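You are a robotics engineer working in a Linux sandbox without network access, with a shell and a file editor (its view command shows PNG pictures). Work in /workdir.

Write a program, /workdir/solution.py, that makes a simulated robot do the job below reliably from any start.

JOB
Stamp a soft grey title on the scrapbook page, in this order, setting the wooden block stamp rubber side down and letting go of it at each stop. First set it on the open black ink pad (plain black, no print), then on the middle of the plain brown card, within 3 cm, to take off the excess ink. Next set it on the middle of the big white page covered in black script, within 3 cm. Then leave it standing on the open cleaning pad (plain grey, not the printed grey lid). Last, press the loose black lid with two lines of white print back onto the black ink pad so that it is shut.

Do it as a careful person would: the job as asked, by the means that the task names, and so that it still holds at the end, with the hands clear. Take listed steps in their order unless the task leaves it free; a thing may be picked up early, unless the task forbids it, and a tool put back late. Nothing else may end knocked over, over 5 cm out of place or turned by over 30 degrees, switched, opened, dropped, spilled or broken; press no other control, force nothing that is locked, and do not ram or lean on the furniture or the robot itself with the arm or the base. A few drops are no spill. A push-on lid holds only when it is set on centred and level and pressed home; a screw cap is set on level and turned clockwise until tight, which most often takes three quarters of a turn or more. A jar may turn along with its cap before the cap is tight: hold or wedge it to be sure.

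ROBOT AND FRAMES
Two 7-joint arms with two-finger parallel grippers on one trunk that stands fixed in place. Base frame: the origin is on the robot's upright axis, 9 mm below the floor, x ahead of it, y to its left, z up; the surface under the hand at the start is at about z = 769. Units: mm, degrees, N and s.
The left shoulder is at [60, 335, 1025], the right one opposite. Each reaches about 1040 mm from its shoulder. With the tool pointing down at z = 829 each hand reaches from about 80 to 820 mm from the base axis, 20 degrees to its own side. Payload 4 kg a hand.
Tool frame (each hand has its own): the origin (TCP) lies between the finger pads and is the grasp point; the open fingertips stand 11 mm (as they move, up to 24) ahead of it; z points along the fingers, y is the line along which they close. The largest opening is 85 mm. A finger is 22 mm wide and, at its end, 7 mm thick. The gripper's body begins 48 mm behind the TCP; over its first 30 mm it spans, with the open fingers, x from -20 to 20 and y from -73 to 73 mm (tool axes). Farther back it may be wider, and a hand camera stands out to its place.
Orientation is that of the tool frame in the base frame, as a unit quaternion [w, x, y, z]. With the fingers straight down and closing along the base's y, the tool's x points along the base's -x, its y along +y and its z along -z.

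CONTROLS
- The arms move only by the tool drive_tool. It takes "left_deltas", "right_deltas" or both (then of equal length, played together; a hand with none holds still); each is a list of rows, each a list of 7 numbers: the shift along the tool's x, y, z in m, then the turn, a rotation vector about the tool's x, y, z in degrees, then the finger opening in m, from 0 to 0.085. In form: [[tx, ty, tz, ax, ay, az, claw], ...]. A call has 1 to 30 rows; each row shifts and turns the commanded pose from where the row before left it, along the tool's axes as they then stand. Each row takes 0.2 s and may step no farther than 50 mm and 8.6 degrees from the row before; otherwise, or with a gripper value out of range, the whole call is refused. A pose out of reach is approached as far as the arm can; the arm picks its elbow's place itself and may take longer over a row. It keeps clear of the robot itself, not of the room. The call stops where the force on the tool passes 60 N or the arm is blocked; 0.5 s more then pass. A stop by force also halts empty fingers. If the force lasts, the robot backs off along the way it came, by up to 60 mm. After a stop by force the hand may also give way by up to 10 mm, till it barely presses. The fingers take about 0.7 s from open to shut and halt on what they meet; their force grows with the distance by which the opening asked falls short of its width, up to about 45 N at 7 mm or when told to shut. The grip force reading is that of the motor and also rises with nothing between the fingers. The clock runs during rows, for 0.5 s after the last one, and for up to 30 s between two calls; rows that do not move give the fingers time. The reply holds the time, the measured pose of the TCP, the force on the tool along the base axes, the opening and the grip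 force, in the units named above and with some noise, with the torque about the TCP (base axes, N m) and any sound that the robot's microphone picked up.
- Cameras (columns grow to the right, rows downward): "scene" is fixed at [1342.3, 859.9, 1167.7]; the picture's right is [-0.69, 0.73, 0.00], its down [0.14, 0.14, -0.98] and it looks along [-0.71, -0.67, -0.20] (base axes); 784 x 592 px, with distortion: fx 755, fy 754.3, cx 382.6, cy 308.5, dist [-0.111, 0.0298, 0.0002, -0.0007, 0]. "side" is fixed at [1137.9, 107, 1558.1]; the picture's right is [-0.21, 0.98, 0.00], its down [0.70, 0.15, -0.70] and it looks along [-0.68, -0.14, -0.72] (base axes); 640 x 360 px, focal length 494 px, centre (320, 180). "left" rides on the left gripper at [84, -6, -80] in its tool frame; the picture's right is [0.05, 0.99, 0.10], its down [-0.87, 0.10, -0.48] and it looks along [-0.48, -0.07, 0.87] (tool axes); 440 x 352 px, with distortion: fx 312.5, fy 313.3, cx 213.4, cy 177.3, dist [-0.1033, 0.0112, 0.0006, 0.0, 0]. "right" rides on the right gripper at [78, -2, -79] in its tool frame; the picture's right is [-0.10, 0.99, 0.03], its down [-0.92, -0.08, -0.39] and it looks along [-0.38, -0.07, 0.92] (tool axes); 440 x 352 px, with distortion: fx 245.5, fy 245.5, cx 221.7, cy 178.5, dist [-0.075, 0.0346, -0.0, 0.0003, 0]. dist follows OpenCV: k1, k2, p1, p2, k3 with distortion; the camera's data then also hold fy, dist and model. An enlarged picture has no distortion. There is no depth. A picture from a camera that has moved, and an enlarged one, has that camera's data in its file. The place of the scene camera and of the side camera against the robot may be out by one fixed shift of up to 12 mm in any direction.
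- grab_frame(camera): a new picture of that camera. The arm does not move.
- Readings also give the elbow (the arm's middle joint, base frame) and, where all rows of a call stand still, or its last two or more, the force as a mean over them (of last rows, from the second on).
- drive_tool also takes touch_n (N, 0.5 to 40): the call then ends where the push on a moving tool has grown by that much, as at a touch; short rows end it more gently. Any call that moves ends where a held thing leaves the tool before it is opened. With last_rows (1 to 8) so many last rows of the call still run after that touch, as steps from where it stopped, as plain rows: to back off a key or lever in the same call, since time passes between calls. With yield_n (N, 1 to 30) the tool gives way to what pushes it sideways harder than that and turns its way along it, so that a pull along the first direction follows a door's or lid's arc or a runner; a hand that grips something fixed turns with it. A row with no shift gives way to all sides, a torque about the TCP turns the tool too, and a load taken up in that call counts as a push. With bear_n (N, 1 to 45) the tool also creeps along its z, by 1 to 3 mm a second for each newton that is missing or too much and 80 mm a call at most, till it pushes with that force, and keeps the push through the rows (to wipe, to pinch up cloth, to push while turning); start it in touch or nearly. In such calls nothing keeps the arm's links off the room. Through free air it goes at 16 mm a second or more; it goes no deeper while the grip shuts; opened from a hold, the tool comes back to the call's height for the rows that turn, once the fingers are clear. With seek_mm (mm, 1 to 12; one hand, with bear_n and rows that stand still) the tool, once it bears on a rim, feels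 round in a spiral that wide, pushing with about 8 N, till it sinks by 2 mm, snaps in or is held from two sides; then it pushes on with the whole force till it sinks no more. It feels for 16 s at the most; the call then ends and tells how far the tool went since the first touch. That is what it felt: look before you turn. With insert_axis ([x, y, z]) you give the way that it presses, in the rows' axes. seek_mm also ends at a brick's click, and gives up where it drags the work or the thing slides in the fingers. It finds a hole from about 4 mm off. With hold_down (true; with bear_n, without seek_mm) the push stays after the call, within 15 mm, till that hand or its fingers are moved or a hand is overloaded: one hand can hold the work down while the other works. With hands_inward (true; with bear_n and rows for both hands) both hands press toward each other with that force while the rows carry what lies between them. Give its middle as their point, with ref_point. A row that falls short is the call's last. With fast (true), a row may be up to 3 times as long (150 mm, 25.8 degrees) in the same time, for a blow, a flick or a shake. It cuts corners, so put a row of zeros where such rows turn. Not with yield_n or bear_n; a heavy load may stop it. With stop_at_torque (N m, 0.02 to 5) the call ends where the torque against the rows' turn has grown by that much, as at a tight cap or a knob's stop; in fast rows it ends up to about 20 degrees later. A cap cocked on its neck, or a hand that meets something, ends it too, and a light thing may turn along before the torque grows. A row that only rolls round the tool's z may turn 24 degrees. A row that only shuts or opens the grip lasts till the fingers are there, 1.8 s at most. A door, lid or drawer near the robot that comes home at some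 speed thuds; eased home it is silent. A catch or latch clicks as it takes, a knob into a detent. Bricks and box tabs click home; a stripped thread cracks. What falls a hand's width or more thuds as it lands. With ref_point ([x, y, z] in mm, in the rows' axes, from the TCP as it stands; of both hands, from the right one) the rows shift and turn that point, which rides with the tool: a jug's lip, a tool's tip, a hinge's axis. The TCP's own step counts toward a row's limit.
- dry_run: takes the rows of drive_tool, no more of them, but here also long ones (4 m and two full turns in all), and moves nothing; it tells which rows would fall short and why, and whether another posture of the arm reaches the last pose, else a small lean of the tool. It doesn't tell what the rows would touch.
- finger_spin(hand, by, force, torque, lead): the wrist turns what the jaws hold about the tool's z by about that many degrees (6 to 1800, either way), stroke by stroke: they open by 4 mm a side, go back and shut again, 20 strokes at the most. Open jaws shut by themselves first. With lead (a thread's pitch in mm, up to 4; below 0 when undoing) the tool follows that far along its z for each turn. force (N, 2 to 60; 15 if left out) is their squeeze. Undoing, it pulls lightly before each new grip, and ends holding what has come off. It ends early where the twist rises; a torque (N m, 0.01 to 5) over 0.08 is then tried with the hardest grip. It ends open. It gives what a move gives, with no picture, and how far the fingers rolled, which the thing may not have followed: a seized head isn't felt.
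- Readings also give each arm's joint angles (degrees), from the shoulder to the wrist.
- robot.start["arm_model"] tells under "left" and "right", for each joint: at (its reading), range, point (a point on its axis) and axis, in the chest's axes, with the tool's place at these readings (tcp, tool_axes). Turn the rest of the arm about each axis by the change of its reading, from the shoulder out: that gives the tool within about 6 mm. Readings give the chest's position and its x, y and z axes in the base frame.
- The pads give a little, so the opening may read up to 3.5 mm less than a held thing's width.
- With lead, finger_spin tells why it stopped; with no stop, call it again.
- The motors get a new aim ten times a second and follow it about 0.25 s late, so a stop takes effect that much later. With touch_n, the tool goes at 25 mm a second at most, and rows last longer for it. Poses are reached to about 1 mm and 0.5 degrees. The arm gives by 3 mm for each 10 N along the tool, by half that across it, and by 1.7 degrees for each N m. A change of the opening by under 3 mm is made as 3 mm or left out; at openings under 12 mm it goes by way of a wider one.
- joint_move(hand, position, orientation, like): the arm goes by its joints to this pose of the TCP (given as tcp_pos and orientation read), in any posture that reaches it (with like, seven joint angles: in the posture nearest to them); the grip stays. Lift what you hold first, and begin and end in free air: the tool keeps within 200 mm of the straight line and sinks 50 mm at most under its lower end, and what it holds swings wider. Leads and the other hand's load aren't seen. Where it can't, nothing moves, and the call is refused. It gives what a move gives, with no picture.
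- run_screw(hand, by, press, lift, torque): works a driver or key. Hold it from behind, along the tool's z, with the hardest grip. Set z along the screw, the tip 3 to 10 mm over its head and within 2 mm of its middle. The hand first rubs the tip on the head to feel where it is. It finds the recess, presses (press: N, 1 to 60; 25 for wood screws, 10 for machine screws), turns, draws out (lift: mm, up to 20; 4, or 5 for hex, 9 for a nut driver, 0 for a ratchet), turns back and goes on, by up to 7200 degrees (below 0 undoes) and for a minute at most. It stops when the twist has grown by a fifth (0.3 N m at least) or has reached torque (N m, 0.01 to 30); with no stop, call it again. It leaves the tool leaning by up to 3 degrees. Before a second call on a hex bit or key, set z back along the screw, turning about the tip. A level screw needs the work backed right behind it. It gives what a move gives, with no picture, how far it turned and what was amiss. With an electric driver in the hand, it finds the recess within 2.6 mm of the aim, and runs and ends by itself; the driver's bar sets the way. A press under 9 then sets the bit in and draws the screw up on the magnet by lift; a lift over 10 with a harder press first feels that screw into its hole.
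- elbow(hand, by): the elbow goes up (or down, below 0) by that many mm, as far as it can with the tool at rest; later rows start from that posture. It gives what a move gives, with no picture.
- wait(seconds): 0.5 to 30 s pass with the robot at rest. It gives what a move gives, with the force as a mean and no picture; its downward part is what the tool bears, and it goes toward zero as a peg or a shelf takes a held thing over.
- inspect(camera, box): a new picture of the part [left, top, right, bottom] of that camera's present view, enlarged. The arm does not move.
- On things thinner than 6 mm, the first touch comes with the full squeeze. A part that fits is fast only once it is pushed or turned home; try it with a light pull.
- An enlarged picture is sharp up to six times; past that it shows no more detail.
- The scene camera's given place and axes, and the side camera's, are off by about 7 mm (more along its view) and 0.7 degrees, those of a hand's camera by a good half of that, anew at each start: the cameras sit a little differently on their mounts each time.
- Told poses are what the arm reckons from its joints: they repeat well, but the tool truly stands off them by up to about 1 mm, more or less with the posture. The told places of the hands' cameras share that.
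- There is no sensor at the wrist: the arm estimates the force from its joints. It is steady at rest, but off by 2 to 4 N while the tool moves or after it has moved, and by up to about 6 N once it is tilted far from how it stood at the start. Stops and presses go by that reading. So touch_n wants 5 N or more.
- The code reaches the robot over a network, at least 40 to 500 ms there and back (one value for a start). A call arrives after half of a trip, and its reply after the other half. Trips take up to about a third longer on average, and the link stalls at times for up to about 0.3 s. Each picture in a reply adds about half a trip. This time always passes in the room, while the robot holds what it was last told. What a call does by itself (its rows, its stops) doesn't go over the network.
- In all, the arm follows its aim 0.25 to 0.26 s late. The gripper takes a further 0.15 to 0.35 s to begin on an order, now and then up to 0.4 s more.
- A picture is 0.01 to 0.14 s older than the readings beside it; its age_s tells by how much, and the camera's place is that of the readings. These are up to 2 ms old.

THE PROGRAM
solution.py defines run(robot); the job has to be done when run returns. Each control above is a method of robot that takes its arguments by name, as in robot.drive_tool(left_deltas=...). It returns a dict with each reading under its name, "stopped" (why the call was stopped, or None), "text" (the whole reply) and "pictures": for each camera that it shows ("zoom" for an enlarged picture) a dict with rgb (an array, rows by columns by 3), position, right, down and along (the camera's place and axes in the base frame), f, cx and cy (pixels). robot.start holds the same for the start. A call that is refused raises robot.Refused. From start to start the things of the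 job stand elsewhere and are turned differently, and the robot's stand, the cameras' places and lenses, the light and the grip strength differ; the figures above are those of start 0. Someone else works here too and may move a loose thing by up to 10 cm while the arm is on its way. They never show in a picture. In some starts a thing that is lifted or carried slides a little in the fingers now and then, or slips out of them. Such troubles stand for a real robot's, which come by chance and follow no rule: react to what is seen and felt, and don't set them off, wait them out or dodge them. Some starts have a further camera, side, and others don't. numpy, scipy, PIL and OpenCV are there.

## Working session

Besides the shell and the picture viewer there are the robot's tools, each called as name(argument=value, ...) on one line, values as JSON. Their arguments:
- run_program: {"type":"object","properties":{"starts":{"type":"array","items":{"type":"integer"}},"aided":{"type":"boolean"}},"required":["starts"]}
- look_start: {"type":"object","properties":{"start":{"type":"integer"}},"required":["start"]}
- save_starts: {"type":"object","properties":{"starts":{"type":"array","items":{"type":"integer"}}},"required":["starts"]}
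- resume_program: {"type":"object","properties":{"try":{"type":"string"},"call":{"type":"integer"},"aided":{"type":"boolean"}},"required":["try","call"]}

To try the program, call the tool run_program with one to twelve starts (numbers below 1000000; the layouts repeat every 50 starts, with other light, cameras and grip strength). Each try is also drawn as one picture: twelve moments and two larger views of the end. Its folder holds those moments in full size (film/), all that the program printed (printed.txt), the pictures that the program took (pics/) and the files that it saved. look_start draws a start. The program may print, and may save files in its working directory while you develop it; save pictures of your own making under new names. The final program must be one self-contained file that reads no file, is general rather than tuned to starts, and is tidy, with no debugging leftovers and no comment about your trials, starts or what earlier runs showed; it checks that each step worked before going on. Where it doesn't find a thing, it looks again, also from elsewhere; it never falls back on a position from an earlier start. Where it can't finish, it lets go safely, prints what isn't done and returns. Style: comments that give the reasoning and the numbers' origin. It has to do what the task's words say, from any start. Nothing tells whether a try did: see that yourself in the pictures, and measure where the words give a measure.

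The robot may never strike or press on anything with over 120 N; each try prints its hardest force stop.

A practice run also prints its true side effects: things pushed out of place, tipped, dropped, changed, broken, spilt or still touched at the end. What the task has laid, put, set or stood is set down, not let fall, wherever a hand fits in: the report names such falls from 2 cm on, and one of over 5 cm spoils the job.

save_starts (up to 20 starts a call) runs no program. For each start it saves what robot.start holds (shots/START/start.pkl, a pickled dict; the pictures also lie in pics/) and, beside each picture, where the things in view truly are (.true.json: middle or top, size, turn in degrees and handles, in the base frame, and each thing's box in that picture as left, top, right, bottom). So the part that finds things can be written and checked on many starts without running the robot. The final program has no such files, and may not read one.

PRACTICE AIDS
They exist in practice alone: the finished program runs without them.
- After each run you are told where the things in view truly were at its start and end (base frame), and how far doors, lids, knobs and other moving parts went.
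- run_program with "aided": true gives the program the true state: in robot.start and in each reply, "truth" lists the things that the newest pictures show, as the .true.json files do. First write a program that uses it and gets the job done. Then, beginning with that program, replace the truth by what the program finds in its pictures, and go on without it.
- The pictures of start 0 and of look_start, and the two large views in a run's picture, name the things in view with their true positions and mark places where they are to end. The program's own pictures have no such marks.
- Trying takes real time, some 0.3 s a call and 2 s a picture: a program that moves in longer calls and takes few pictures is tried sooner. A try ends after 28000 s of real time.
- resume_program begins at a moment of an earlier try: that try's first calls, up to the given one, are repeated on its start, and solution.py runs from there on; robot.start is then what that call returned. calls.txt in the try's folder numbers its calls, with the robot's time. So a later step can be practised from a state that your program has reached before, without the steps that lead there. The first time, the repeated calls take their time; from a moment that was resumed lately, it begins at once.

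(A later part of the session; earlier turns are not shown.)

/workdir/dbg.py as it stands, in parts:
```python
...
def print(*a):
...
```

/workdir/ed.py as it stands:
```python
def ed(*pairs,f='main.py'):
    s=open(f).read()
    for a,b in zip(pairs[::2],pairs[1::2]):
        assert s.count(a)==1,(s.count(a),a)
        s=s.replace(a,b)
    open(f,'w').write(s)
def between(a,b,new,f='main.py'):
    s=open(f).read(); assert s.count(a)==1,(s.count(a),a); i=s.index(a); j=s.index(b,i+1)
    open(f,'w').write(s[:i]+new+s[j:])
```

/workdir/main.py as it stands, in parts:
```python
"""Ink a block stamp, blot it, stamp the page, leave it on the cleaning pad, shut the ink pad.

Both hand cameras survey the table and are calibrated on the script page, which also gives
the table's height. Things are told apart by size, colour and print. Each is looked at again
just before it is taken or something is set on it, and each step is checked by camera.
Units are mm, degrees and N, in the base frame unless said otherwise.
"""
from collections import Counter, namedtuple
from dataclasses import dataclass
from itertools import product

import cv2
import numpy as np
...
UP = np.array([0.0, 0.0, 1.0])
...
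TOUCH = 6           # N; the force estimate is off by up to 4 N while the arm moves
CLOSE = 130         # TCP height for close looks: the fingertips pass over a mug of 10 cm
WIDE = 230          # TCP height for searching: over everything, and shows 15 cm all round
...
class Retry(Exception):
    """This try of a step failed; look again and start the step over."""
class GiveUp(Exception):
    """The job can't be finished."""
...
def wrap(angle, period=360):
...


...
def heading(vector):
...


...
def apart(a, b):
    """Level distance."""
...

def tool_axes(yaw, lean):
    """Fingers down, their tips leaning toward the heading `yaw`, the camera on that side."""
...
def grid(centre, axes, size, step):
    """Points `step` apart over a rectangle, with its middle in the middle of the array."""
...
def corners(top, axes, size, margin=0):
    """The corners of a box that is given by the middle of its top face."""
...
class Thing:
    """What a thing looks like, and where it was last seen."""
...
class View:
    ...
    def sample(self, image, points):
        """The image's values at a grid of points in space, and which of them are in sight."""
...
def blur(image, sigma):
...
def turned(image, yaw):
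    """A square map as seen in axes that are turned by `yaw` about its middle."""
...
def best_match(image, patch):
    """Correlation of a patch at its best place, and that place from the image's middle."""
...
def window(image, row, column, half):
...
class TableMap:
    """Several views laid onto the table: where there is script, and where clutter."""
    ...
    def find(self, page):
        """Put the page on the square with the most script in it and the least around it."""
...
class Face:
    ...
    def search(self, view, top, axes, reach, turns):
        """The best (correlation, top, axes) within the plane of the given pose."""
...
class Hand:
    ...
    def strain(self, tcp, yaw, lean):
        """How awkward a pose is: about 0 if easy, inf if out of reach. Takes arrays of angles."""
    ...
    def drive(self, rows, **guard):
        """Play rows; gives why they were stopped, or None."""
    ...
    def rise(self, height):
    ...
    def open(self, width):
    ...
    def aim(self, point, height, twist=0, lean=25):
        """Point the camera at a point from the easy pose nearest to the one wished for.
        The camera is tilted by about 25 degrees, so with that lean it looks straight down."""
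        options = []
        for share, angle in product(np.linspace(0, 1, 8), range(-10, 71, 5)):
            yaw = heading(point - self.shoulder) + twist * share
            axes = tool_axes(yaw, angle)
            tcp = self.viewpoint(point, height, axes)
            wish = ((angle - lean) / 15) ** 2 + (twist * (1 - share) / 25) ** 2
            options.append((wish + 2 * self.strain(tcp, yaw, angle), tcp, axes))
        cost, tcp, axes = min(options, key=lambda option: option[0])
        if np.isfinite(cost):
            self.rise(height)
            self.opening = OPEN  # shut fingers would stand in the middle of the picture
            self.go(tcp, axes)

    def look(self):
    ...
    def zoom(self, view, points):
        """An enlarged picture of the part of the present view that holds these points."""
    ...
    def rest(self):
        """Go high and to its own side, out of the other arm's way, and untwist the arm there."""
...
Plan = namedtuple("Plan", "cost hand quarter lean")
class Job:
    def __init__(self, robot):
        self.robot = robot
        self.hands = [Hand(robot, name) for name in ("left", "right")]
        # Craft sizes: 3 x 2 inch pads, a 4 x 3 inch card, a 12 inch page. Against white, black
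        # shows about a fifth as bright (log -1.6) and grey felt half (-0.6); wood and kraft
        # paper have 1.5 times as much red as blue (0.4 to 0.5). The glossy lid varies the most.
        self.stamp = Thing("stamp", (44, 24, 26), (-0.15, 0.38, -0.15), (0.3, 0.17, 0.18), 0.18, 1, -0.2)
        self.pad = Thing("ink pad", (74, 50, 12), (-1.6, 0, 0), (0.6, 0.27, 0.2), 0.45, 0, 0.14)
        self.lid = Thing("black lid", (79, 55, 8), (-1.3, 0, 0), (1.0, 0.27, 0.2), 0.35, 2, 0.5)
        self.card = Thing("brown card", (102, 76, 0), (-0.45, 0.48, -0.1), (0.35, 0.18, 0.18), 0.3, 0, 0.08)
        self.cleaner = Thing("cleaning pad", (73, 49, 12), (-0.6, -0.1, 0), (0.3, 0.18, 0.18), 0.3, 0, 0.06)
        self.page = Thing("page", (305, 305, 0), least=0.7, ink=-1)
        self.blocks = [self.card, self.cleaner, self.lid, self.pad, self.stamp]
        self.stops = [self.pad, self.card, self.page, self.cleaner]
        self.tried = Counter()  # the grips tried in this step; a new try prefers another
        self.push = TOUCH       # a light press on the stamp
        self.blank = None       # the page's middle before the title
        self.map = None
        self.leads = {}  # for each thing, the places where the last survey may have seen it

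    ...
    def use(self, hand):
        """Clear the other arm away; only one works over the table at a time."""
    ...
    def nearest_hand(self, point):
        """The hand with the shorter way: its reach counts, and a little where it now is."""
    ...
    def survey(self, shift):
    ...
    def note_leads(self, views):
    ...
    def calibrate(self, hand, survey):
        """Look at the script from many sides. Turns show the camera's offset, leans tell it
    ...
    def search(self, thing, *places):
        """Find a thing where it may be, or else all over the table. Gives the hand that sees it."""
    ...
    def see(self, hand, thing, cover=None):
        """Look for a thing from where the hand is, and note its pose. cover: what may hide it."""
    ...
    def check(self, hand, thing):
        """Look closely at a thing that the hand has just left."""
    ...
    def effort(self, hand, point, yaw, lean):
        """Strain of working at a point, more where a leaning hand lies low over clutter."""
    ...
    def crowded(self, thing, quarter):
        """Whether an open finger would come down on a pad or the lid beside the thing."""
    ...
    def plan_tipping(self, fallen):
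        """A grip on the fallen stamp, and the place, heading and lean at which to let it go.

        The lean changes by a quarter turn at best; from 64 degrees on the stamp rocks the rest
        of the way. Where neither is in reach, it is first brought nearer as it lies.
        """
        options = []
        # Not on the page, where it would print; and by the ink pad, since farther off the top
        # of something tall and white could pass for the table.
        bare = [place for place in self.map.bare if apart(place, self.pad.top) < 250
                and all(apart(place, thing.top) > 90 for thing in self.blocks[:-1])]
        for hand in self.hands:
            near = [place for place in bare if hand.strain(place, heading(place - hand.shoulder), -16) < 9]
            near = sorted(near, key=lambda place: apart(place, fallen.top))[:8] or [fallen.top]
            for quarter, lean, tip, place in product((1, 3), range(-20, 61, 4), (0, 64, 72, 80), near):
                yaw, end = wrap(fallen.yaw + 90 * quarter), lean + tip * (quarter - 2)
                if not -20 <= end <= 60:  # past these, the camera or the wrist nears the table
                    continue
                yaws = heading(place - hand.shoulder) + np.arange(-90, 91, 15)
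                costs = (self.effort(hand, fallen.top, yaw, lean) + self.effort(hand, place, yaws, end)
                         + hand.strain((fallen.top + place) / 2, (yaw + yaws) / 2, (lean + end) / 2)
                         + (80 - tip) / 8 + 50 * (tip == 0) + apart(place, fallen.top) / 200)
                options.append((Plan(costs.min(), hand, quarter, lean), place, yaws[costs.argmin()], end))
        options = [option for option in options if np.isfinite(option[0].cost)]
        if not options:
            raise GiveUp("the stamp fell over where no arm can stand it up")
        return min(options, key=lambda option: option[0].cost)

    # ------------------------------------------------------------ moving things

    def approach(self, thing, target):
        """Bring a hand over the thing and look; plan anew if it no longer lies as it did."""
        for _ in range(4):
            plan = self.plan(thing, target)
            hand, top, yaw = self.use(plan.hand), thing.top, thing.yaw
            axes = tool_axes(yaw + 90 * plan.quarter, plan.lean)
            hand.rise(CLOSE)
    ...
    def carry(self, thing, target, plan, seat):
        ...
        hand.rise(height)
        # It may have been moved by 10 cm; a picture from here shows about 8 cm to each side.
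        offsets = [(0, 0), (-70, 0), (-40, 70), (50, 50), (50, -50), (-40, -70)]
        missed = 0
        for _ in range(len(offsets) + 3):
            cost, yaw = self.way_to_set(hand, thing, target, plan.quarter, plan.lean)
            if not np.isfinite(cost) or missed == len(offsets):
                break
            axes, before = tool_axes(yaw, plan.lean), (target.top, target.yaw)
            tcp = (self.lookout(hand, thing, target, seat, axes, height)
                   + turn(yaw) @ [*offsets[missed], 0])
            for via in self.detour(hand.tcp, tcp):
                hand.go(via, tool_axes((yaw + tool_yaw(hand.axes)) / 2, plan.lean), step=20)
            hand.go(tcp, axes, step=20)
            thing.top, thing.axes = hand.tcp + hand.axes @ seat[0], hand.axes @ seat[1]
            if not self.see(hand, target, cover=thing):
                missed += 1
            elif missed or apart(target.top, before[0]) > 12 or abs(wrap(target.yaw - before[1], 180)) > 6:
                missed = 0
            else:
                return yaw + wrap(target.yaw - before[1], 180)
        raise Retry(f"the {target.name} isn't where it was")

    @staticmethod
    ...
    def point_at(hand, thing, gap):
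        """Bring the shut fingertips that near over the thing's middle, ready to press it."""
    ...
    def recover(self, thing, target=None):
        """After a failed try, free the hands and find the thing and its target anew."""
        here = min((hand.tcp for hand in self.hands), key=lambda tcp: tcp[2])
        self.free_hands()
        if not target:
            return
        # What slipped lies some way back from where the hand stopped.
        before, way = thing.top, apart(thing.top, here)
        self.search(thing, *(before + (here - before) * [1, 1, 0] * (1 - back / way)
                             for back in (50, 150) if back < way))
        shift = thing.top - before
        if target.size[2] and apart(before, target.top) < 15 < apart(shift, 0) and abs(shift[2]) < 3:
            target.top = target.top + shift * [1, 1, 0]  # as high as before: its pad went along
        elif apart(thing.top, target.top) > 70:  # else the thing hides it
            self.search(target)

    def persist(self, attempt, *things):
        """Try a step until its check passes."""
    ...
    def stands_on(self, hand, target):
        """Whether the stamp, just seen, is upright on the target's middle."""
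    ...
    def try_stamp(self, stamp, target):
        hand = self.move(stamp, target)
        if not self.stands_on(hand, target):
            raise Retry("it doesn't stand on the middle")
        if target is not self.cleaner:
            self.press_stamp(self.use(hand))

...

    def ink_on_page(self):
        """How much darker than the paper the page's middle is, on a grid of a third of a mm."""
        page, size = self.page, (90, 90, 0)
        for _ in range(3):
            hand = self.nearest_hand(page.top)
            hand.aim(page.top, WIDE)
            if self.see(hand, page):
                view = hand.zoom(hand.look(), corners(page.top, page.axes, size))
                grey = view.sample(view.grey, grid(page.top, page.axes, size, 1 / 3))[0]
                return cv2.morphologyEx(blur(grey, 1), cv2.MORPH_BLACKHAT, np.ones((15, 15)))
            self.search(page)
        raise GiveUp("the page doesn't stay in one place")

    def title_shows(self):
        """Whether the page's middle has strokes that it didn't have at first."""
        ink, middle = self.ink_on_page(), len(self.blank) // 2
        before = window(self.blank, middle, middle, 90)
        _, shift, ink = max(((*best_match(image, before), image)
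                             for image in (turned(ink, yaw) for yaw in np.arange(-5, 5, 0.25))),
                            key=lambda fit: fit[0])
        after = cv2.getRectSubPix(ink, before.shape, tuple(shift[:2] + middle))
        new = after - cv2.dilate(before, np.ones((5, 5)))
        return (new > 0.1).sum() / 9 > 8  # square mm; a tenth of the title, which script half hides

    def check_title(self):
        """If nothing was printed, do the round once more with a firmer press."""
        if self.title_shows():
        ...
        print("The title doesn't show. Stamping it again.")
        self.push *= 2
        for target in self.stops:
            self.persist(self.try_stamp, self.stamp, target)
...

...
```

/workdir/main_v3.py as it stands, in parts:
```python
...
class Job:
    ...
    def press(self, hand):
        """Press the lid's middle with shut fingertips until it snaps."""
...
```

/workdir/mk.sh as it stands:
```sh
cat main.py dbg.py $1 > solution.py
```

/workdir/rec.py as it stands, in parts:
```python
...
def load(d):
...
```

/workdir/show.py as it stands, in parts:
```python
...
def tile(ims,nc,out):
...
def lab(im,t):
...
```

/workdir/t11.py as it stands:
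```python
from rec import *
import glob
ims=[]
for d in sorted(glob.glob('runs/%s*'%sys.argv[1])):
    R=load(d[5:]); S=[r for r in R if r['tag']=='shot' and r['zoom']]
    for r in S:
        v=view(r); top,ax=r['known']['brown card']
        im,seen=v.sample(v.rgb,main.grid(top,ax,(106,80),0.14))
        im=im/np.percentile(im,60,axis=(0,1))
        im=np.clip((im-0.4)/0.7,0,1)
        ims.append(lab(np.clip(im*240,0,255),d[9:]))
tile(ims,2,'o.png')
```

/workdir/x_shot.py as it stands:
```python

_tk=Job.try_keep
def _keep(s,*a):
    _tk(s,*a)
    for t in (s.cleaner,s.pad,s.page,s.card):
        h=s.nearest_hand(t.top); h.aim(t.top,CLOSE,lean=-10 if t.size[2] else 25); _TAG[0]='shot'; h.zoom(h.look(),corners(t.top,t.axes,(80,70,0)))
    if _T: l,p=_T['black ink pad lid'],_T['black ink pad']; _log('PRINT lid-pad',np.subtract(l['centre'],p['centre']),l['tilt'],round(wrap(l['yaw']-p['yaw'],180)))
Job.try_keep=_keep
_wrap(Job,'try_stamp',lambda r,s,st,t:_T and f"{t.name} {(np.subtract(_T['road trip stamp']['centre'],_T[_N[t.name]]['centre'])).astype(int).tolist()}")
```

run_program(starts=[2,21], aided=true)

```text
start 2: the program ran to its end; ended at 929 s after 562 calls; force stops 0; side effects: none; picture: runs/027_start2/film.png
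truly, at the start (base frame, mm): road trip stamp middle [674.0, 66.0, 781.0], turned -145.0 degrees; black ink pad middle [626.0, -8.0, 774.0], turned -12.0 degrees; kraft card middle [537.0, -450.0, 768.0], its own corners [[485.0, -413.0, 768.0], [487.0, -489.0, 768.0], [588.0, -487.0, 768.0], [587.0, -411.0, 768.0]], 100% lying open; script scrapbook page middle [614.0, -234.0, 768.0], its own corners [[467.0, -77.0, 768.0], [457.0, -382.0, 768.0], [762.0, -392.0, 768.0], [771.0, -87.0, 768.0]], 100% lying open; stamp cleaning pad middle [769.0, -97.0, 774.0], turned -29.0 degrees; mint card middle [500.0, 172.0, 768.0], its own corners [[448.0, 209.0, 768.0], [450.0, 133.0, 768.0], [551.0, 134.0, 768.0], [550.0, 211.0, 768.0]], 100% lying open; paper burnisher middle [489.0, 76.0, 771.0], turned 26.0 degrees; ink dauber middle [456.0, 338.0, 796.0], turned -92.0 degrees; glue stick cap middle [604.0, 347.0, 847.0], turned -113.0 degrees; embossing crank middle [645.0, 367.0, 891.0], turned to 0.0 degrees (shut 0.0, open 1440.0); glue stick middle [604.0, 347.0, 808.0], turned -113.0 degrees; pink dotted paper middle [663.0, 185.0, 769.0], its own corners [[582.0, 255.0, 769.0], [593.0, 103.0, 769.0], [745.0, 114.0, 769.0], [734.0, 266.0, 769.0]], 100% lying open; green sprig paper middle [670.0, 192.0, 768.0], its own corners [[595.0, 270.0, 768.0], [592.0, 118.0, 768.0], [744.0, 115.0, 768.0], [747.0, 267.0, 768.0]], 100% lying open; yellow check paper middle [676.0, 200.0, 768.0], its own corners [[608.0, 284.0, 768.0], [592.0, 132.0, 768.0], [744.0, 116.0, 768.0], [760.0, 268.0, 768.0]], 100% lying open; embossing folder's lid middle [563.0, 493.0, 806.0], turned to -0.0 degrees (shut 0.0, open 110.0); long white offcut middle [354.0, -540.0, 766.0], its own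 corners [[348.0, -461.0, 766.0], [352.0, -619.0, 766.0], [361.0, -618.0, 766.0], [357.0, -461.0, 766.0]], 100% lying open
truly, at the end (base frame, mm): road trip stamp middle [625.0, -8.0, 793.0], turned 169.0 degrees; black ink pad middle [626.0, -8.0, 774.0], turned -12.0 degrees; kraft card middle [542.0, -449.0, 768.0], its own corners [[490.0, -412.0, 768.0], [492.0, -488.0, 768.0], [593.0, -486.0, 768.0], [592.0, -410.0, 768.0]], 100% lying open; script scrapbook page middle [614.0, -234.0, 768.0], its own corners [[467.0, -77.0, 768.0], [457.0, -382.0, 768.0], [762.0, -392.0, 768.0], [771.0, -87.0, 768.0]], 100% lying open; stamp cleaning pad middle [769.0, -97.0, 774.0], turned -29.0 degrees; yellow honeycomb tag middle [515.0, -599.0, 782.0], its own corners [[513.0, -581.0, 781.0], [504.0, -614.0, 782.0], [521.0, -617.0, 782.0], [522.0, -582.0, 781.0]], 100% lying open; narrow paper strip middle [477.0, -603.0, 781.0], its own corners [[430.0, -588.0, 780.0], [428.0, -596.0, 780.0], [525.0, -618.0, 781.0], [527.0, -609.0, 781.0]], 100% lying open; floral die cut middle [488.0, -606.0, 782.0], its own corners [[482.0, -584.0, 782.0], [475.0, -625.0, 782.0], [494.0, -628.0, 782.0], [501.0, -587.0, 783.0]], 100% lying open; cream paper strip middle [570.0, -596.0, 781.0], its own corners [[495.0, -582.0, 781.0], [494.0, -599.0, 781.0], [646.0, -611.0, 781.0], [647.0, -594.0, 781.0]], 100% lying open; black paper pennant middle [464.0, -620.0, 782.0], its own corners [[469.0, -607.0, 782.0], [456.0, -621.0, 782.0], [469.0, -627.0, 782.0], [469.0, -607.0, 782.0]], 100% lying open; black paper pennant middle [481.0, -624.0, 783.0], its own corners [[485.0, -611.0, 783.0], [472.0, -626.0, 783.0], [486.0, -630.0, 783.0], [485.0, -611.0, 783.0]], 100% lying open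; long white offcut middle [354.0, -540.0, 766.0], its own corners [[348.0, -461.0, 766.0], [352.0, -619.0, 766.0], [361.0, -618.0, 766.0], [357.0, -461.0, 766.0]], 100% lying open; sage flowered scrap middle [441.0, -614.0, 780.0], its own corners [[425.0, -596.0, 779.0], [421.0, -628.0, 779.0], [457.0, -632.0, 780.0], [461.0, -600.0, 780.0]], 100% lying open; orange paper strip middle [510.0, -626.0, 783.0], its own corners [[463.0, -616.0, 783.0], [462.0, -627.0, 783.0], [557.0, -636.0, 782.0], [558.0, -625.0, 782.0]], 100% lying open; black paper pennant middle [442.0, -630.0, 781.0], its own corners [[446.0, -617.0, 781.0], [434.0, -632.0, 781.0], [447.0, -637.0, 781.0], [446.0, -617.0, 781.0]], 100% lying open; white square card middle [493.0, -645.0, 781.0], its own corners [[461.0, -602.0, 781.0], [451.0, -677.0, 781.0], [526.0, -688.0, 781.0], [536.0, -612.0, 782.0]], 100% lying open
truly, parts that move: embossing crank turns from 0 (shut) to 1440 (open) degrees: 0 at the start, 0 to 0 on the way, 0 at the end; embossing folder's lid turns from 0 (shut) to 110 (open) degrees: -0 at the start, -0 to -0 on the way, -0 at the end; embossing folder slides from 0 (shut) to 200 (open) mm: 0 at the start, 0 to 0 on the way, 0 at the end; paper pad's cover turns from 0 (shut) to 180 (open) degrees: -0 at the start, -0 to -0 on the way, -0 at the end; album cover turns from 0 (shut) to 180 (open) degrees: -0 at the start, -0 to -0 on the way, -0 at the end

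start 21: the program ran to its end; ended at 1006 s after 644 calls; force stops 0; side effects: none; picture: runs/027_start21/film.png
truly, at the start (base frame, mm): road trip stamp middle [583.0, -42.0, 778.0], turned -97.0 degrees; black ink pad middle [654.0, -46.0, 771.0], turned 77.0 degrees; kraft card middle [559.0, -479.0, 766.0], its own corners [[509.0, -440.0, 766.0], [508.0, -517.0, 766.0], [610.0, -517.0, 766.0], [610.0, -441.0, 766.0]], 100% lying open; script scrapbook page middle [642.0, -265.0, 766.0], its own corners [[498.0, -105.0, 766.0], [481.0, -409.0, 766.0], [786.0, -425.0, 766.0], [802.0, -121.0, 766.0]], 100% lying open; stamp cleaning pad middle [758.0, -260.0, 772.0], turned 144.0 degrees; mint card middle [537.0, 144.0, 766.0], its own corners [[486.0, 182.0, 766.0], [486.0, 106.0, 766.0], [587.0, 105.0, 766.0], [588.0, 181.0, 766.0]], 100% lying open; paper burnisher middle [534.0, 22.0, 768.0], turned 19.0 degrees; ink dauber middle [497.0, 311.0, 793.0], turned -93.0 degrees; glue stick cap middle [635.0, 316.0, 845.0], turned -109.0 degrees; glue stick middle [635.0, 316.0, 806.0], turned -109.0 degrees; long white offcut middle [375.0, -564.0, 764.0], its own corners [[371.0, -485.0, 764.0], [370.0, -643.0, 764.0], [379.0, -643.0, 764.0], [380.0, -485.0, 764.0]], 100% lying open; pink dotted paper middle [700.0, 153.0, 766.0], its own corners [[621.0, 225.0, 766.0], [628.0, 73.0, 766.0], [780.0, 80.0, 766.0], [773.0, 232.0, 766.0]], 100% lying open; embossing crank middle [734.0, 334.0, 888.0], turned to 0.0 degrees (shut 0.0, open 1440.0); green sprig paper middle [707.0, 160.0, 766.0], its own corners [[634.0, 240.0, 766.0], [628.0, 88.0, 766.0], [780.0, 81.0, 766.0], [786.0, 233.0, 766.0]], 100% lying open; coffee mug middle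 [710.0, -571.0, 812.0], turned -97.0 degrees; yellow check paper middle [713.0, 168.0, 766.0], its own corners [[648.0, 253.0, 766.0], [628.0, 102.0, 766.0], [779.0, 83.0, 766.0], [799.0, 234.0, 766.0]], 100% lying open
truly, at the end (base frame, mm): road trip stamp middle [654.0, -45.0, 790.0], turned 66.0 degrees; black ink pad middle [654.0, -46.0, 771.0], turned 77.0 degrees; kraft card middle [559.0, -481.0, 766.0], its own corners [[509.0, -443.0, 766.0], [508.0, -519.0, 766.0], [610.0, -520.0, 766.0], [610.0, -444.0, 766.0]], 100% lying open; script scrapbook page middle [642.0, -265.0, 766.0], its own corners [[498.0, -104.0, 766.0], [481.0, -409.0, 766.0], [786.0, -425.0, 766.0], [802.0, -121.0, 766.0]], 100% lying open; stamp cleaning pad middle [758.0, -260.0, 772.0], turned 144.0 degrees; yellow honeycomb tag middle [534.0, -627.0, 780.0], its own corners [[533.0, -609.0, 779.0], [523.0, -642.0, 780.0], [540.0, -645.0, 780.0], [542.0, -611.0, 779.0]], 100% lying open; narrow paper strip middle [497.0, -630.0, 779.0], its own corners [[449.0, -615.0, 778.0], [447.0, -623.0, 778.0], [544.0, -646.0, 779.0], [546.0, -638.0, 779.0]], 100% lying open; floral die cut middle [507.0, -634.0, 780.0], its own corners [[501.0, -611.0, 780.0], [493.0, -652.0, 780.0], [512.0, -656.0, 780.0], [520.0, -615.0, 780.0]], 100% lying open; cream paper strip middle [590.0, -626.0, 779.0], its own corners [[515.0, -610.0, 779.0], [513.0, -627.0, 779.0], [665.0, -642.0, 779.0], [666.0, -625.0, 779.0]], 100% lying open; black paper pennant middle [483.0, -646.0, 780.0], its own corners [[487.0, -633.0, 780.0], [474.0, -648.0, 780.0], [488.0, -653.0, 780.0], [487.0, -633.0, 780.0]], 100% lying open; long white offcut middle [375.0, -564.0, 764.0], its own corners [[371.0, -485.0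, 764.0], [370.0, -643.0, 764.0], [379.0, -643.0, 764.0], [380.0, -485.0, 764.0]], 100% lying open; black paper pennant middle [499.0, -651.0, 780.0], its own corners [[503.0, -638.0, 781.0], [491.0, -653.0, 780.0], [504.0, -658.0, 780.0], [503.0, -638.0, 781.0]], 100% lying open; sage flowered scrap middle [460.0, -640.0, 778.0], its own corners [[444.0, -622.0, 777.0], [440.0, -654.0, 777.0], [475.0, -659.0, 778.0], [480.0, -627.0, 778.0]], 100% lying open; orange paper strip middle [528.0, -654.0, 780.0], its own corners [[482.0, -643.0, 781.0], [480.0, -654.0, 781.0], [575.0, -666.0, 780.0], [576.0, -655.0, 780.0]], 100% lying open; white square card middle [512.0, -673.0, 779.0], its own corners [[480.0, -629.0, 779.0], [468.0, -704.0, 778.0], [543.0, -716.0, 779.0], [555.0, -641.0, 779.0]], 100% lying open; coffee mug middle [710.0, -571.0, 812.0], turned -97.0 degrees
truly, parts that move: embossing crank turns from 0 (shut) to 1440 (open) degrees: 0 at the start, 0 to 0 on the way, 0 at the end; embossing folder's lid turns from 0 (shut) to 110 (open) degrees: -0 at the start, -0 to -0 on the way, -0 at the end; embossing folder slides from 0 (shut) to 200 (open) mm: 0 at the start, 0 to 0 on the way, 0 at the end; paper pad's cover turns from 0 (shut) to 180 (open) degrees: -0 at the start, -0 to -0 on the way, -0 at the end; album cover turns from 0 (shut) to 180 (open) degrees: -0 at the start, -0 to -0 on the way, -0 at the end
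Trouble with the stamp: it slipped out of the fingers. Looking again.
Trouble with the stamp: it slipped out of the fingers. Looking again.
Trouble with the stamp: it slipped out of the fingers. Looking again.
Trouble with the stamp: it slipped out of the fingers. Looking again.
```

```bash
cd /workdir && python3 t11.py 027; grep -E "SLOT|slipped" runs/027_start21/log.txt | cut -c1-30 | tr '\n' ';'
```

```text
SLOT 0 0;PRINT Trouble with the stamp: ;SLOT 0 1;SLOT 0 2;SLOT 1 0;SLOT 1 1;SLOT 1 2;SLOT 2 0;SLOT 2 1;SLOT 2 2;PRINT Trouble with the stamp: ;PRINT Trouble with the stamp: ;SLOT 3 0;SLOT 3 1;SLOT 3 2;PRINT Trouble with the stamp: ;
```

View /workdir/o.png

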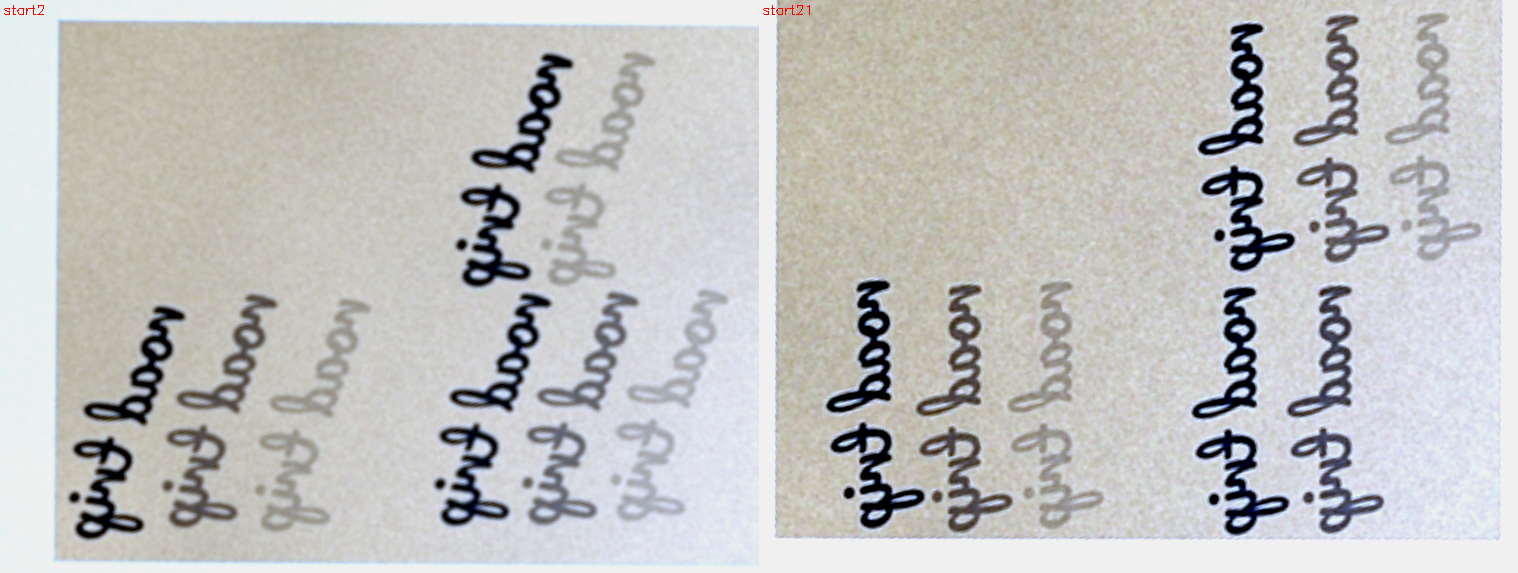

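```bash
cd /workdir; grep -h last_rows runs/027_start*/log.txt | grep -oE "(row [0-9]+;|\]  $)" | tr '\n' ' '; cat > t15.py <<'E'
from rec import *
from main import *
import glob
ims=[]
for d in sorted(glob.glob('runs/%s*'%sys.argv[1])):
    I=pickle.load(open(d+'/ink.pkl','rb')); middle=len(I[0])//2
    before = window(I[0], middle, middle, 90); ink=I[1]
    sc, shift, ink = max(((*best_match(image, before), image) for image in (turned(ink, yaw) for yaw in np.arange(-5, 5, 0.25))), key=lambda fit: fit[0])
    after = cv2.getRectSubPix(ink, before.shape, tuple(shift[:2] + middle))
    n5 = after - cv2.dilate(before, np.ones((5, 5)))
    g=np.percentile(before,90)/np.percentile(after,90)
    n3 = (after*g - cv2.dilate(before, np.ones((3, 3))))
    print(d,round(sc,3),shift,g.round(2),[[int((n>t).sum()/9) for t in (.04,.06,.08,.1)] for n in (n5,n3)])
    ims.append(lab(cv2.resize(np.dstack([np.clip(n3*1500,0,255)]*2+[255.*(n3>.06)]),None,fx=1.5,fy=1.5),d[14:]))
tile(ims,6,'o.png')
E
python3 t15.py 026
```

```text
row 24; row 24; row 23; row 22; row 23; row 23; row 28; row 28; row 28; row 23; row 28; row 22; ]   row 23; row 25; row 22; row 22; row 23; row 23; row 25; row 25; row 28; row 23; row 22; row 26; row 22; runs/026_start0 0.988 [-0.14 -0.28  0.  ] 1.09 [[54, 50, 45, 41], [98, 83, 73, 65]]
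runs/026_start1 0.98 [-0.15  0.42  0.  ] 1.06 [[56, 50, 45, 41], [88, 78, 68, 60]]
runs/026_start17 0.989 [-0.02 -0.21  0.  ] 1.07 [[50, 44, 40, 36], [94, 79, 70, 62]]
runs/026_start19 0.983 [-0.04 -0.34  0.  ] 1.06 [[79, 70, 62, 53], [114, 102, 91, 82]]
runs/026_start2 0.998 [-0.15 -0.05  0.  ] 1.06 [[24, 14, 5, 0], [57, 38, 22, 8]]
runs/026_start21 0.993 [3.74 0.77 0.  ] 1.1 [[27, 17, 7, 2], [82, 53, 31, 15]]
```

View /workdir/o.png

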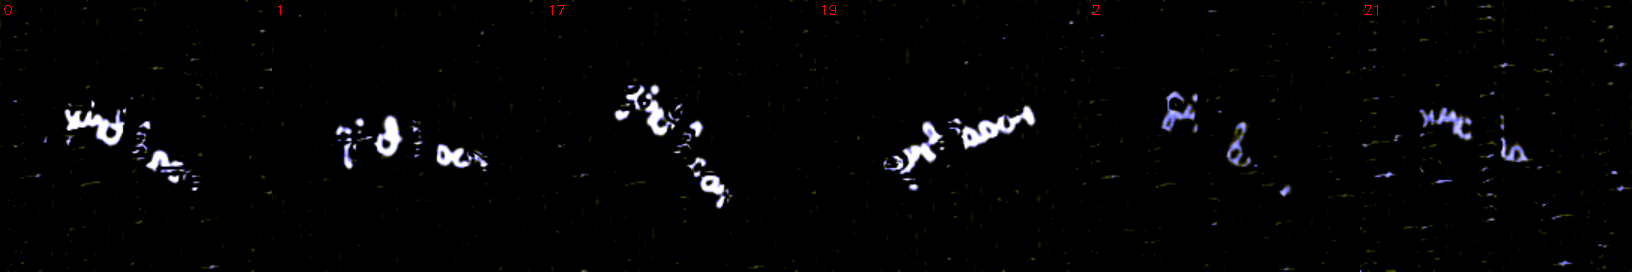

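```bash
cd /workdir && cat > e1.py <<'E'
from ed import *
between('''        if target is not self.cleaner:
            self.press_stamp''','    def ink_on_page','''        if target is not self.cleaner and not self.press_stamp(self.use(hand)):
            self.check(hand, stamp)  # far out the arm gives more, or else the stamp was gone
            if not self.stands_on(hand, target):
                raise Retry("it wasn't under the fingers")

    def press_stamp(self, hand):
        """Its own weight is too little to pass ink on, and each jolt would use some up: so press
        once, at 2 mm/s, and lift off in the same call. True if the stamp was felt."""
        self.point_at(hand, self.stamp, 3)
        rows = [np.r_[hand.axes.T @ UP * step / 1000, 0, 0, 0, 0].tolist()
                for step in [-0.38] * 28 + [8] * 2]
        felt = hand.drive(rows, touch_n=TOUCH, last_rows=2)
        hand.rise(CLOSE)
        return bool(felt)

''')
ed('''        self.push = TOUCH       # a light press on the stamp
''','',
'''        return (new > 0.1).sum() / 9 > 8  # square mm; a tenth of the title, which script half hides
''','''        return (new > 0.04).sum() / 9 > 6  # square mm over the grain; the title has about 100
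''',
'''"""If nothing was printed, do the round once more with a firmer press."""''','''"""If nothing was printed, do the round once more."""''',
'''        self.push *= 2
''','')
E
python3 e1.py; grep -n "push" main.py; sed -n '/def get_ready/,/def search_page/p' main.py; grep -n "didn't sink" -B22 runs/026_start19/log.txt | sed -E 's/ q \[[^]]*\]//; s/ +/ /g' | grep -vE "REFINE|SEARCH" | cut -c1-150
```

```text
1316:        # The arm gives, so the force grows with each 4 mm asked; a push fit takes 45 N at most.
    def get_ready(self):
        for hand in self.hands:
            hand.rest()
        for shift in (0, 60, -60):
            views = self.survey(shift)
            if TableMap(views).find(self.page) and all(self.calibrate(hand, views)
                                                       for hand in self.hands):
                break
        else:
            raise GiveUp("the page wasn't seen well enough to calibrate the cameras on it")
        self.map = TableMap(views)
        self.note_leads(views)
        for thing in [self.page] + self.blocks:
            self.persist(self.search, thing)
        self.map.bare.append(self.stamp.top - UP * self.stamp.size[2])  # once it is taken
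        self.blank = self.ink_on_page()

    def search_page(self):
295- 228 375.7 d left 3 [680.3, 63.2, 803.9] 5 30 F [0.9, 1.5, 0.5] w 79.2 
296- MOVED black ink pad lid [681.0, 64.0, 796.0] -85.0 -> [681.0, 63.0, 789.0] -85.0 1
297- 229 378.4 d left 14 [680.2, 62.9, 799.2] 5 31 F [0.6, 2.7, 1.9] w 79.2 ['touch_n'] stopped in row 10 (left hand): the force on the tool changed b
298- MOVED black ink pad lid [681.0, 63.0, 789.0] -85.0 -> [681.0, 63.0, 784.0] -85.0 0
299- 230 379.6 d left 3 [679.7, 64.5, 801.0] 5 35 F [1.8, 3.6, 0.0] w 79.2 ['touch_n'] 
300- MOVED black ink pad lid [681.0, 63.0, 784.0] -85.0 -> [682.0, 64.0, 786.0] -85.0 6
301- 231 381.6 d left 7 [683.4, 59.7, 800.4] 5 36 F [1.1, 3.0, -0.2] w 79.2 ['touch_n'] 
302- MOVED black ink pad [683.0, 61.0, 774.0] 95.0 -> [686.0, 59.0, 774.0] 95.0 0
303- MOVED black ink pad lid [682.0, 64.0, 786.0] -85.0 -> [685.0, 59.0, 785.0] -85.0 7
304- 232 383.2 d left 5 [686.4, 58.0, 798.8] 5 31 F [1.0, 3.6, 3.0] w 79.2 ['touch_n'] 
305- MOVED black ink pad lid [685.0, 59.0, 785.0] -85.0 -> [687.0, 58.0, 784.0] -85.0 0
306- 233 385.3 d left 8 [687.0, 58.0, 798.6] 5 31 F [0.5, 4.2, 7.4] w 79.2 ['touch_n'] 
307- 234 386.5 d left 3 [685.7, 58.5, 804.0] 5 31 F [1.6, 3.1, -1.2] w 79.2 
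308- MOVED black ink pad lid [688.0, 58.0, 783.0] -85.0 -> [686.0, 59.0, 789.0] -85.0 0
309- 235 387.7 d left 3 [687.2, 58.4, 811.4] 5 31 F [1.8, 2.0, -0.1] w 79.2 
310- MOVED black ink pad lid [686.0, 59.0, 789.0] -85.0 -> [688.0, 58.0, 796.0] -85.0 1
311- 236 390.3 d left 10 [833.6, 35.8, 811.0] 2 31 F [0.7, 2.1, 0.7] w 79.2 
312- MOVED black ink pad lid [688.0, 58.0, 796.0] -85.0 -> [834.0, 36.0, 796.0] -88.0 0
313- 237 393.4 d left 9 [834.0, 35.3, 787.1] 2 31 F [1.0, 1.9, 3.0] w 79.2 ['touch_n'] 
314- MOVED black ink pad lid [834.0, 36.0, 796.0] -88.0 -> [835.0, 36.0, 772.0] -88.0 0
315- 238 395.6 d left 3 [833.8, 35.4, 786.8] 2 31 F [0.3, 1.6, -0.4] w 85.2 
316- 239 398.1 d left 10 [833.3, 35.1, 898.2] 2 31 F [0.8, 3.2, -1.5] w 85.2 
317:PRINT Trouble with the black lid: it didn't sink over the rim. Looking again.
```

```bash
cd /workdir && cat > e1.py <<'E'
from ed import *
between('"""Ink a block stamp','from collections','''"""Ink a block stamp, blot it, stamp the page, leave it on the cleaning pad, shut the ink pad.

Both hand cameras survey the table and are calibrated on the script page, which also gives
the table's height. Things are told apart by size, colour and print, and each is looked at
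again just before it is taken or something is set on it. The stamp is let go at every stop,
and pressed once with the fingertips where it is to take or give ink. The lid is hooked over
the pad's rim, let go and pressed until it snaps. Each step is checked by camera; after a
slip, a fall or a moved thing, the robot looks again and repeats the step.

Units are mm, degrees and N, in the base frame unless said otherwise.
"""
''')
between('    def get_ready(','    def search_page','''    def look_round(self, page):
        """Map the table with calibrated cameras; if that fails, from other places."""
        for shift in (0, 60, -60):
            views = self.survey(shift)
            if TableMap(views).find(page) and all(self.calibrate(h, views) for h in self.hands):
                self.map = TableMap(views)
                return self.note_leads(views)
        raise GiveUp("the page wasn't seen well enough to calibrate the cameras on it")

    def get_ready(self):
        for hand in self.hands:
            hand.rest()
        self.persist(self.look_round, self.page)
        for thing in [self.page] + self.blocks:
            self.persist(self.search, thing)
        self.map.bare.append(self.stamp.top - UP * self.stamp.size[2])  # once it is taken
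        self.blank = self.persist(self.ink_on_page, self.page)

''')
between('    def ink_on_page(','    def title_shows','''    def ink_on_page(self, page):
        """How much darker than the paper the page's middle is, on a grid of a third of a mm."""
        hand, size = self.nearest_hand(page.top), (90, 90, 0)
        hand.aim(page.top, WIDE)
        if not self.see(hand, page):
            self.search(page)
            raise Retry("it isn't where it was")
        view = hand.zoom(hand.look(), corners(page.top, page.axes, size))
        grey = view.sample(view.grey, grid(page.top, page.axes, size, 1 / 3))[0]
        return cv2.morphologyEx(blur(grey, 1), cv2.MORPH_BLACKHAT, np.ones((15, 15)))

''')
ed("ink, middle = self.ink_on_page(), len","ink, middle = self.persist(self.ink_on_page, self.page), len")
E
python3 e1.py; awk 'length>100{print FILENAME":"FNR": "$0}' main.py; python3 -m pyflakes main.py 2>&1 | head
```

```text
main.py:327:         if thing.top is not None:  # where it is known to lie, the arm's shadow may change its colour
main.py:579:             reply = self.robot.drive_tool(**{f"{self.name}_deltas": rows[first:first + 30]}, **guard)
main.py:671:         size = whole * np.clip((np.ptp(pixels, axis=0) / whole).max(), 1 / 6, 1)  # sharp up to 6 times
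main.py:708:         self.stamp = Thing("stamp", (44, 24, 26), (-0.15, 0.38, -0.15), (0.3, 0.17, 0.18), 0.18, 1, -0.2)
main.py:711:         self.card = Thing("brown card", (102, 76, 0), (-0.45, 0.48, -0.1), (0.35, 0.18, 0.18), 0.3, 0, 0.08)
main.py:712:         self.cleaner = Thing("cleaning pad", (73, 49, 12), (-0.6, -0.1, 0), (0.3, 0.18, 0.18), 0.3, 0, 0.06)
main.py:764:         for height, twist, lean in ((200, 0, 25), (CLOSE, -70, 5), (CLOSE, -60, 45), (CLOSE, 0, -10),
main.py:935:                 cost += 1.5 * (quarter % 2 == (thing is self.stamp)) + 8 * self.crowded(thing, quarter)
main.py:955:             near = [place for place in bare if hand.strain(place, heading(place - hand.shoulder), -16) < 9]
main.py:957:             for quarter, lean, tip, place in product((1, 3), range(-20, 61, 4), (0, 64, 72, 80), near):
main.py:962:                 costs = (self.effort(hand, fallen.top, yaw, lean) + self.effort(hand, place, yaws, end)
main.py:965:                 options.append((Plan(costs.min(), hand, quarter, lean), place, yaws[costs.argmin()], end))
main.py:1047:         """Carry the thing low up to the target and see that anew. Gives the heading to set it by."""
main.py:1071:             elif missed or apart(target.top, before[0]) > 12 or abs(wrap(target.yaw - before[1], 180)) > 6:
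main.py:1215:         if target.size[2] and apart(before, target.top) < 15 < apart(shift, 0) and abs(shift[2]) < 3:
main.py:1308:         """How far the lid, just seen, is over its shut height, where it overlaps the pad by 5 mm."""
python3.13: No module named pyflakes
```

```bash
cd /workdir && cat > e1.py <<'E'
from ed import *
ed('''        if thing.top is not None:  # where it is known to lie, the arm's shadow may change its colour
''','''        if thing.top is not None:  # at its known place, allow for the arm's shadow on it
''',
'''            reply = self.robot.drive_tool(**{f"{self.name}_deltas": rows[first:first + 30]}, **guard)
''','''            deltas = {f"{self.name}_deltas": rows[first:first + 30]}
            reply = self.robot.drive_tool(**deltas, **guard)
''',
'1 / 6, 1)  # sharp up to 6 times','1 / 6, 1)  # sharp up to 6x',
'''        for height, twist, lean in ((200, 0, 25), (CLOSE, -70, 5), (CLOSE, -60, 45), (CLOSE, 0, -10),
                                    (CLOSE, 60, 45), (CLOSE, 70, 5), (CLOSE, 0, 15)):
            hand.aim(point, height, twist, lean)
''','''        for twist, lean in ((0, 25), (-70, 5), (-60, 45), (0, -10), (60, 45), (70, 5), (0, 15)):
            hand.aim(point, CLOSE if views else 200, twist, lean)  # the first overlaps all others
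''',
'''                cost += 1.5 * (quarter % 2 == (thing is self.stamp)) + 8 * self.crowded(thing, quarter)
                cost += ((lean - 20) / 18) ** 2 + apart(hand.tcp, thing.top) / 600
                plans.append(Plan(cost + 2 * self.tried[hand, quarter], hand, quarter, lean))
''','''                cost += 1.5 * (quarter % 2 == (thing is self.stamp))
                cost += 8 * self.crowded(thing, quarter) + 2 * self.tried[hand, quarter]
                cost += ((lean - 20) / 18) ** 2 + apart(hand.tcp, thing.top) / 600
                plans.append(Plan(cost, hand, quarter, lean))
''',
'''        """Carry the thing low up to the target and see that anew. Gives the heading to set it by."""''',
'''        """Carry the thing up to the target and see that anew. Gives the heading to set it by."""''',
'''            if not self.see(hand, target, cover=thing):
                missed += 1
            elif missed or apart(target.top, before[0]) > 12 or abs(wrap(target.yaw - before[1], 180)) > 6:
                missed = 0
            else:
                return yaw + wrap(target.yaw - before[1], 180)
''','''            if not self.see(hand, target, cover=thing):
                missed += 1
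                continue
            twist = wrap(target.yaw - old_yaw, 180)
            if not missed and apart(target.top, old_top) < 12 and abs(twist) < 6:
                return yaw + twist
            missed = 0
''',
'''            axes, before = tool_axes(yaw, plan.lean), (target.top, target.yaw)
''','''            axes, old_top, old_yaw = tool_axes(yaw, plan.lean), target.top, target.yaw
''',
'''        shift = thing.top - before
        if target.size[2] and apart(before, target.top) < 15 < apart(shift, 0) and abs(shift[2]) < 3:
''','''        shift, was_on_pad = thing.top - before, target.size[2] and apart(before, target.top) < 15
        if was_on_pad and apart(thing.top, before) > 15 and abs(shift[2]) < 3:
''',
'''"""How far the lid, just seen, is over its shut height, where it overlaps the pad by 5 mm."""''',
'''"""How far the lid, just seen, is from its shut height: 5 mm of overlap with the pad."""''')
between('''        self.stamp = Thing("stamp"''','''        self.page = Thing(''','''        self.stamp = Thing("stamp", (44, 24, 26), (-0.15, 0.38, -0.15), (0.3, 0.17, 0.18),
                           least=0.18, lines=1, ink=-0.2)
        self.pad = Thing("ink pad", (74, 50, 12), (-1.6, 0, 0), (0.6, 0.27, 0.2),
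                         least=0.45, ink=0.14)
        self.lid = Thing("black lid", (79, 55, 8), (-1.3, 0, 0), (1.0, 0.27, 0.2),
                         least=0.35, lines=2, ink=0.5)
        self.card = Thing("brown card", (102, 76, 0), (-0.45, 0.48, -0.1), (0.35, 0.18, 0.18),
                          least=0.3, ink=0.08)
        self.cleaner = Thing("cleaning pad", (73, 49, 12), (-0.6, -0.1, 0), (0.3, 0.18, 0.18),
                             least=0.3, ink=0.06)
''')
between('''        options = []
        # Not on the page''','''    # ------------------------------------------------------------ moving things''','''        # Not on the page, where it would print; and by the ink pad, since farther off the top
        # of something tall and white could pass for the table.
        bare = [place for place in self.map.bare if apart(place, self.pad.top) < 250
                and all(apart(place, thing.top) > 90 for thing in self.blocks[:-1])]
        options, start = [], fallen.top
        for hand in self.hands:
            near = [at for at in bare if hand.strain(at, heading(at - hand.shoulder), -16) < 9]
            near = sorted(near, key=lambda at: apart(at, start))[:8] or [start]
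            for quarter, lean, tip, at in product((1, 3), range(-20, 61, 4), (0, 64, 72, 80), near):
                yaw, end = wrap(fallen.yaw + 90 * quarter), lean + tip * (quarter - 2)
                if not -20 <= end <= 60:  # past these, the camera or the wrist nears the table
                    continue
                yaws = heading(at - hand.shoulder) + np.arange(-90, 91, 15)
                costs = (self.effort(hand, start, yaw, lean) + self.effort(hand, at, yaws, end)
                         + hand.strain((start + at) / 2, (yaw + yaws) / 2, (lean + end) / 2)
                         + (80 - tip) / 8 + 50 * (tip == 0) + apart(at, start) / 200)
                plan = Plan(costs.min(), hand, quarter, lean)
                if np.isfinite(plan.cost):
                    options.append((plan, at, yaws[costs.argmin()], end))
        if not options:
            raise GiveUp("the stamp fell over where no arm can stand it up")
        return min(options, key=lambda option: option[0].cost)

''')
E
python3 e1.py; awk 'length>100{print FNR": "$0}' main.py; python3 - <<'E'
import json,glob,collections
S=collections.defaultdict(set)
for f in glob.glob('shots/*/pics/*.true.json'):
    t=json.load(open(f)); t=t['things'] if isinstance(t,dict) else t
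    for x in t:
        if x['name'] in ('road trip stamp','black ink pad','black ink pad lid','stamp cleaning pad'): S[x['name']].add(tuple(x['size']))
print(dict(S), sorted(int(d[6:]) for d in glob.glob('shots/*')))
E
cp main.py main_v6.py; sh mk.sh x_shot.py; python3 -c "import solution"
```

```text
{'road trip stamp': {(44.0, 24.0, 26.0)}, 'black ink pad': {(76.0, 52.0, 12.0)}, 'stamp cleaning pad': {(76.0, 52.0, 12.0)}, 'black ink pad lid': {(79.0, 55.0, 8.0)}} [0, 1, 2, 3, 4, 5, 6, 7, 8, 9, 10, 11, 12, 13, 14, 15, 16, 17, 18, 19, 20, 21, 22, 23, 24, 25, 26, 27, 28, 29, 30, 31, 32, 33, 34]
```

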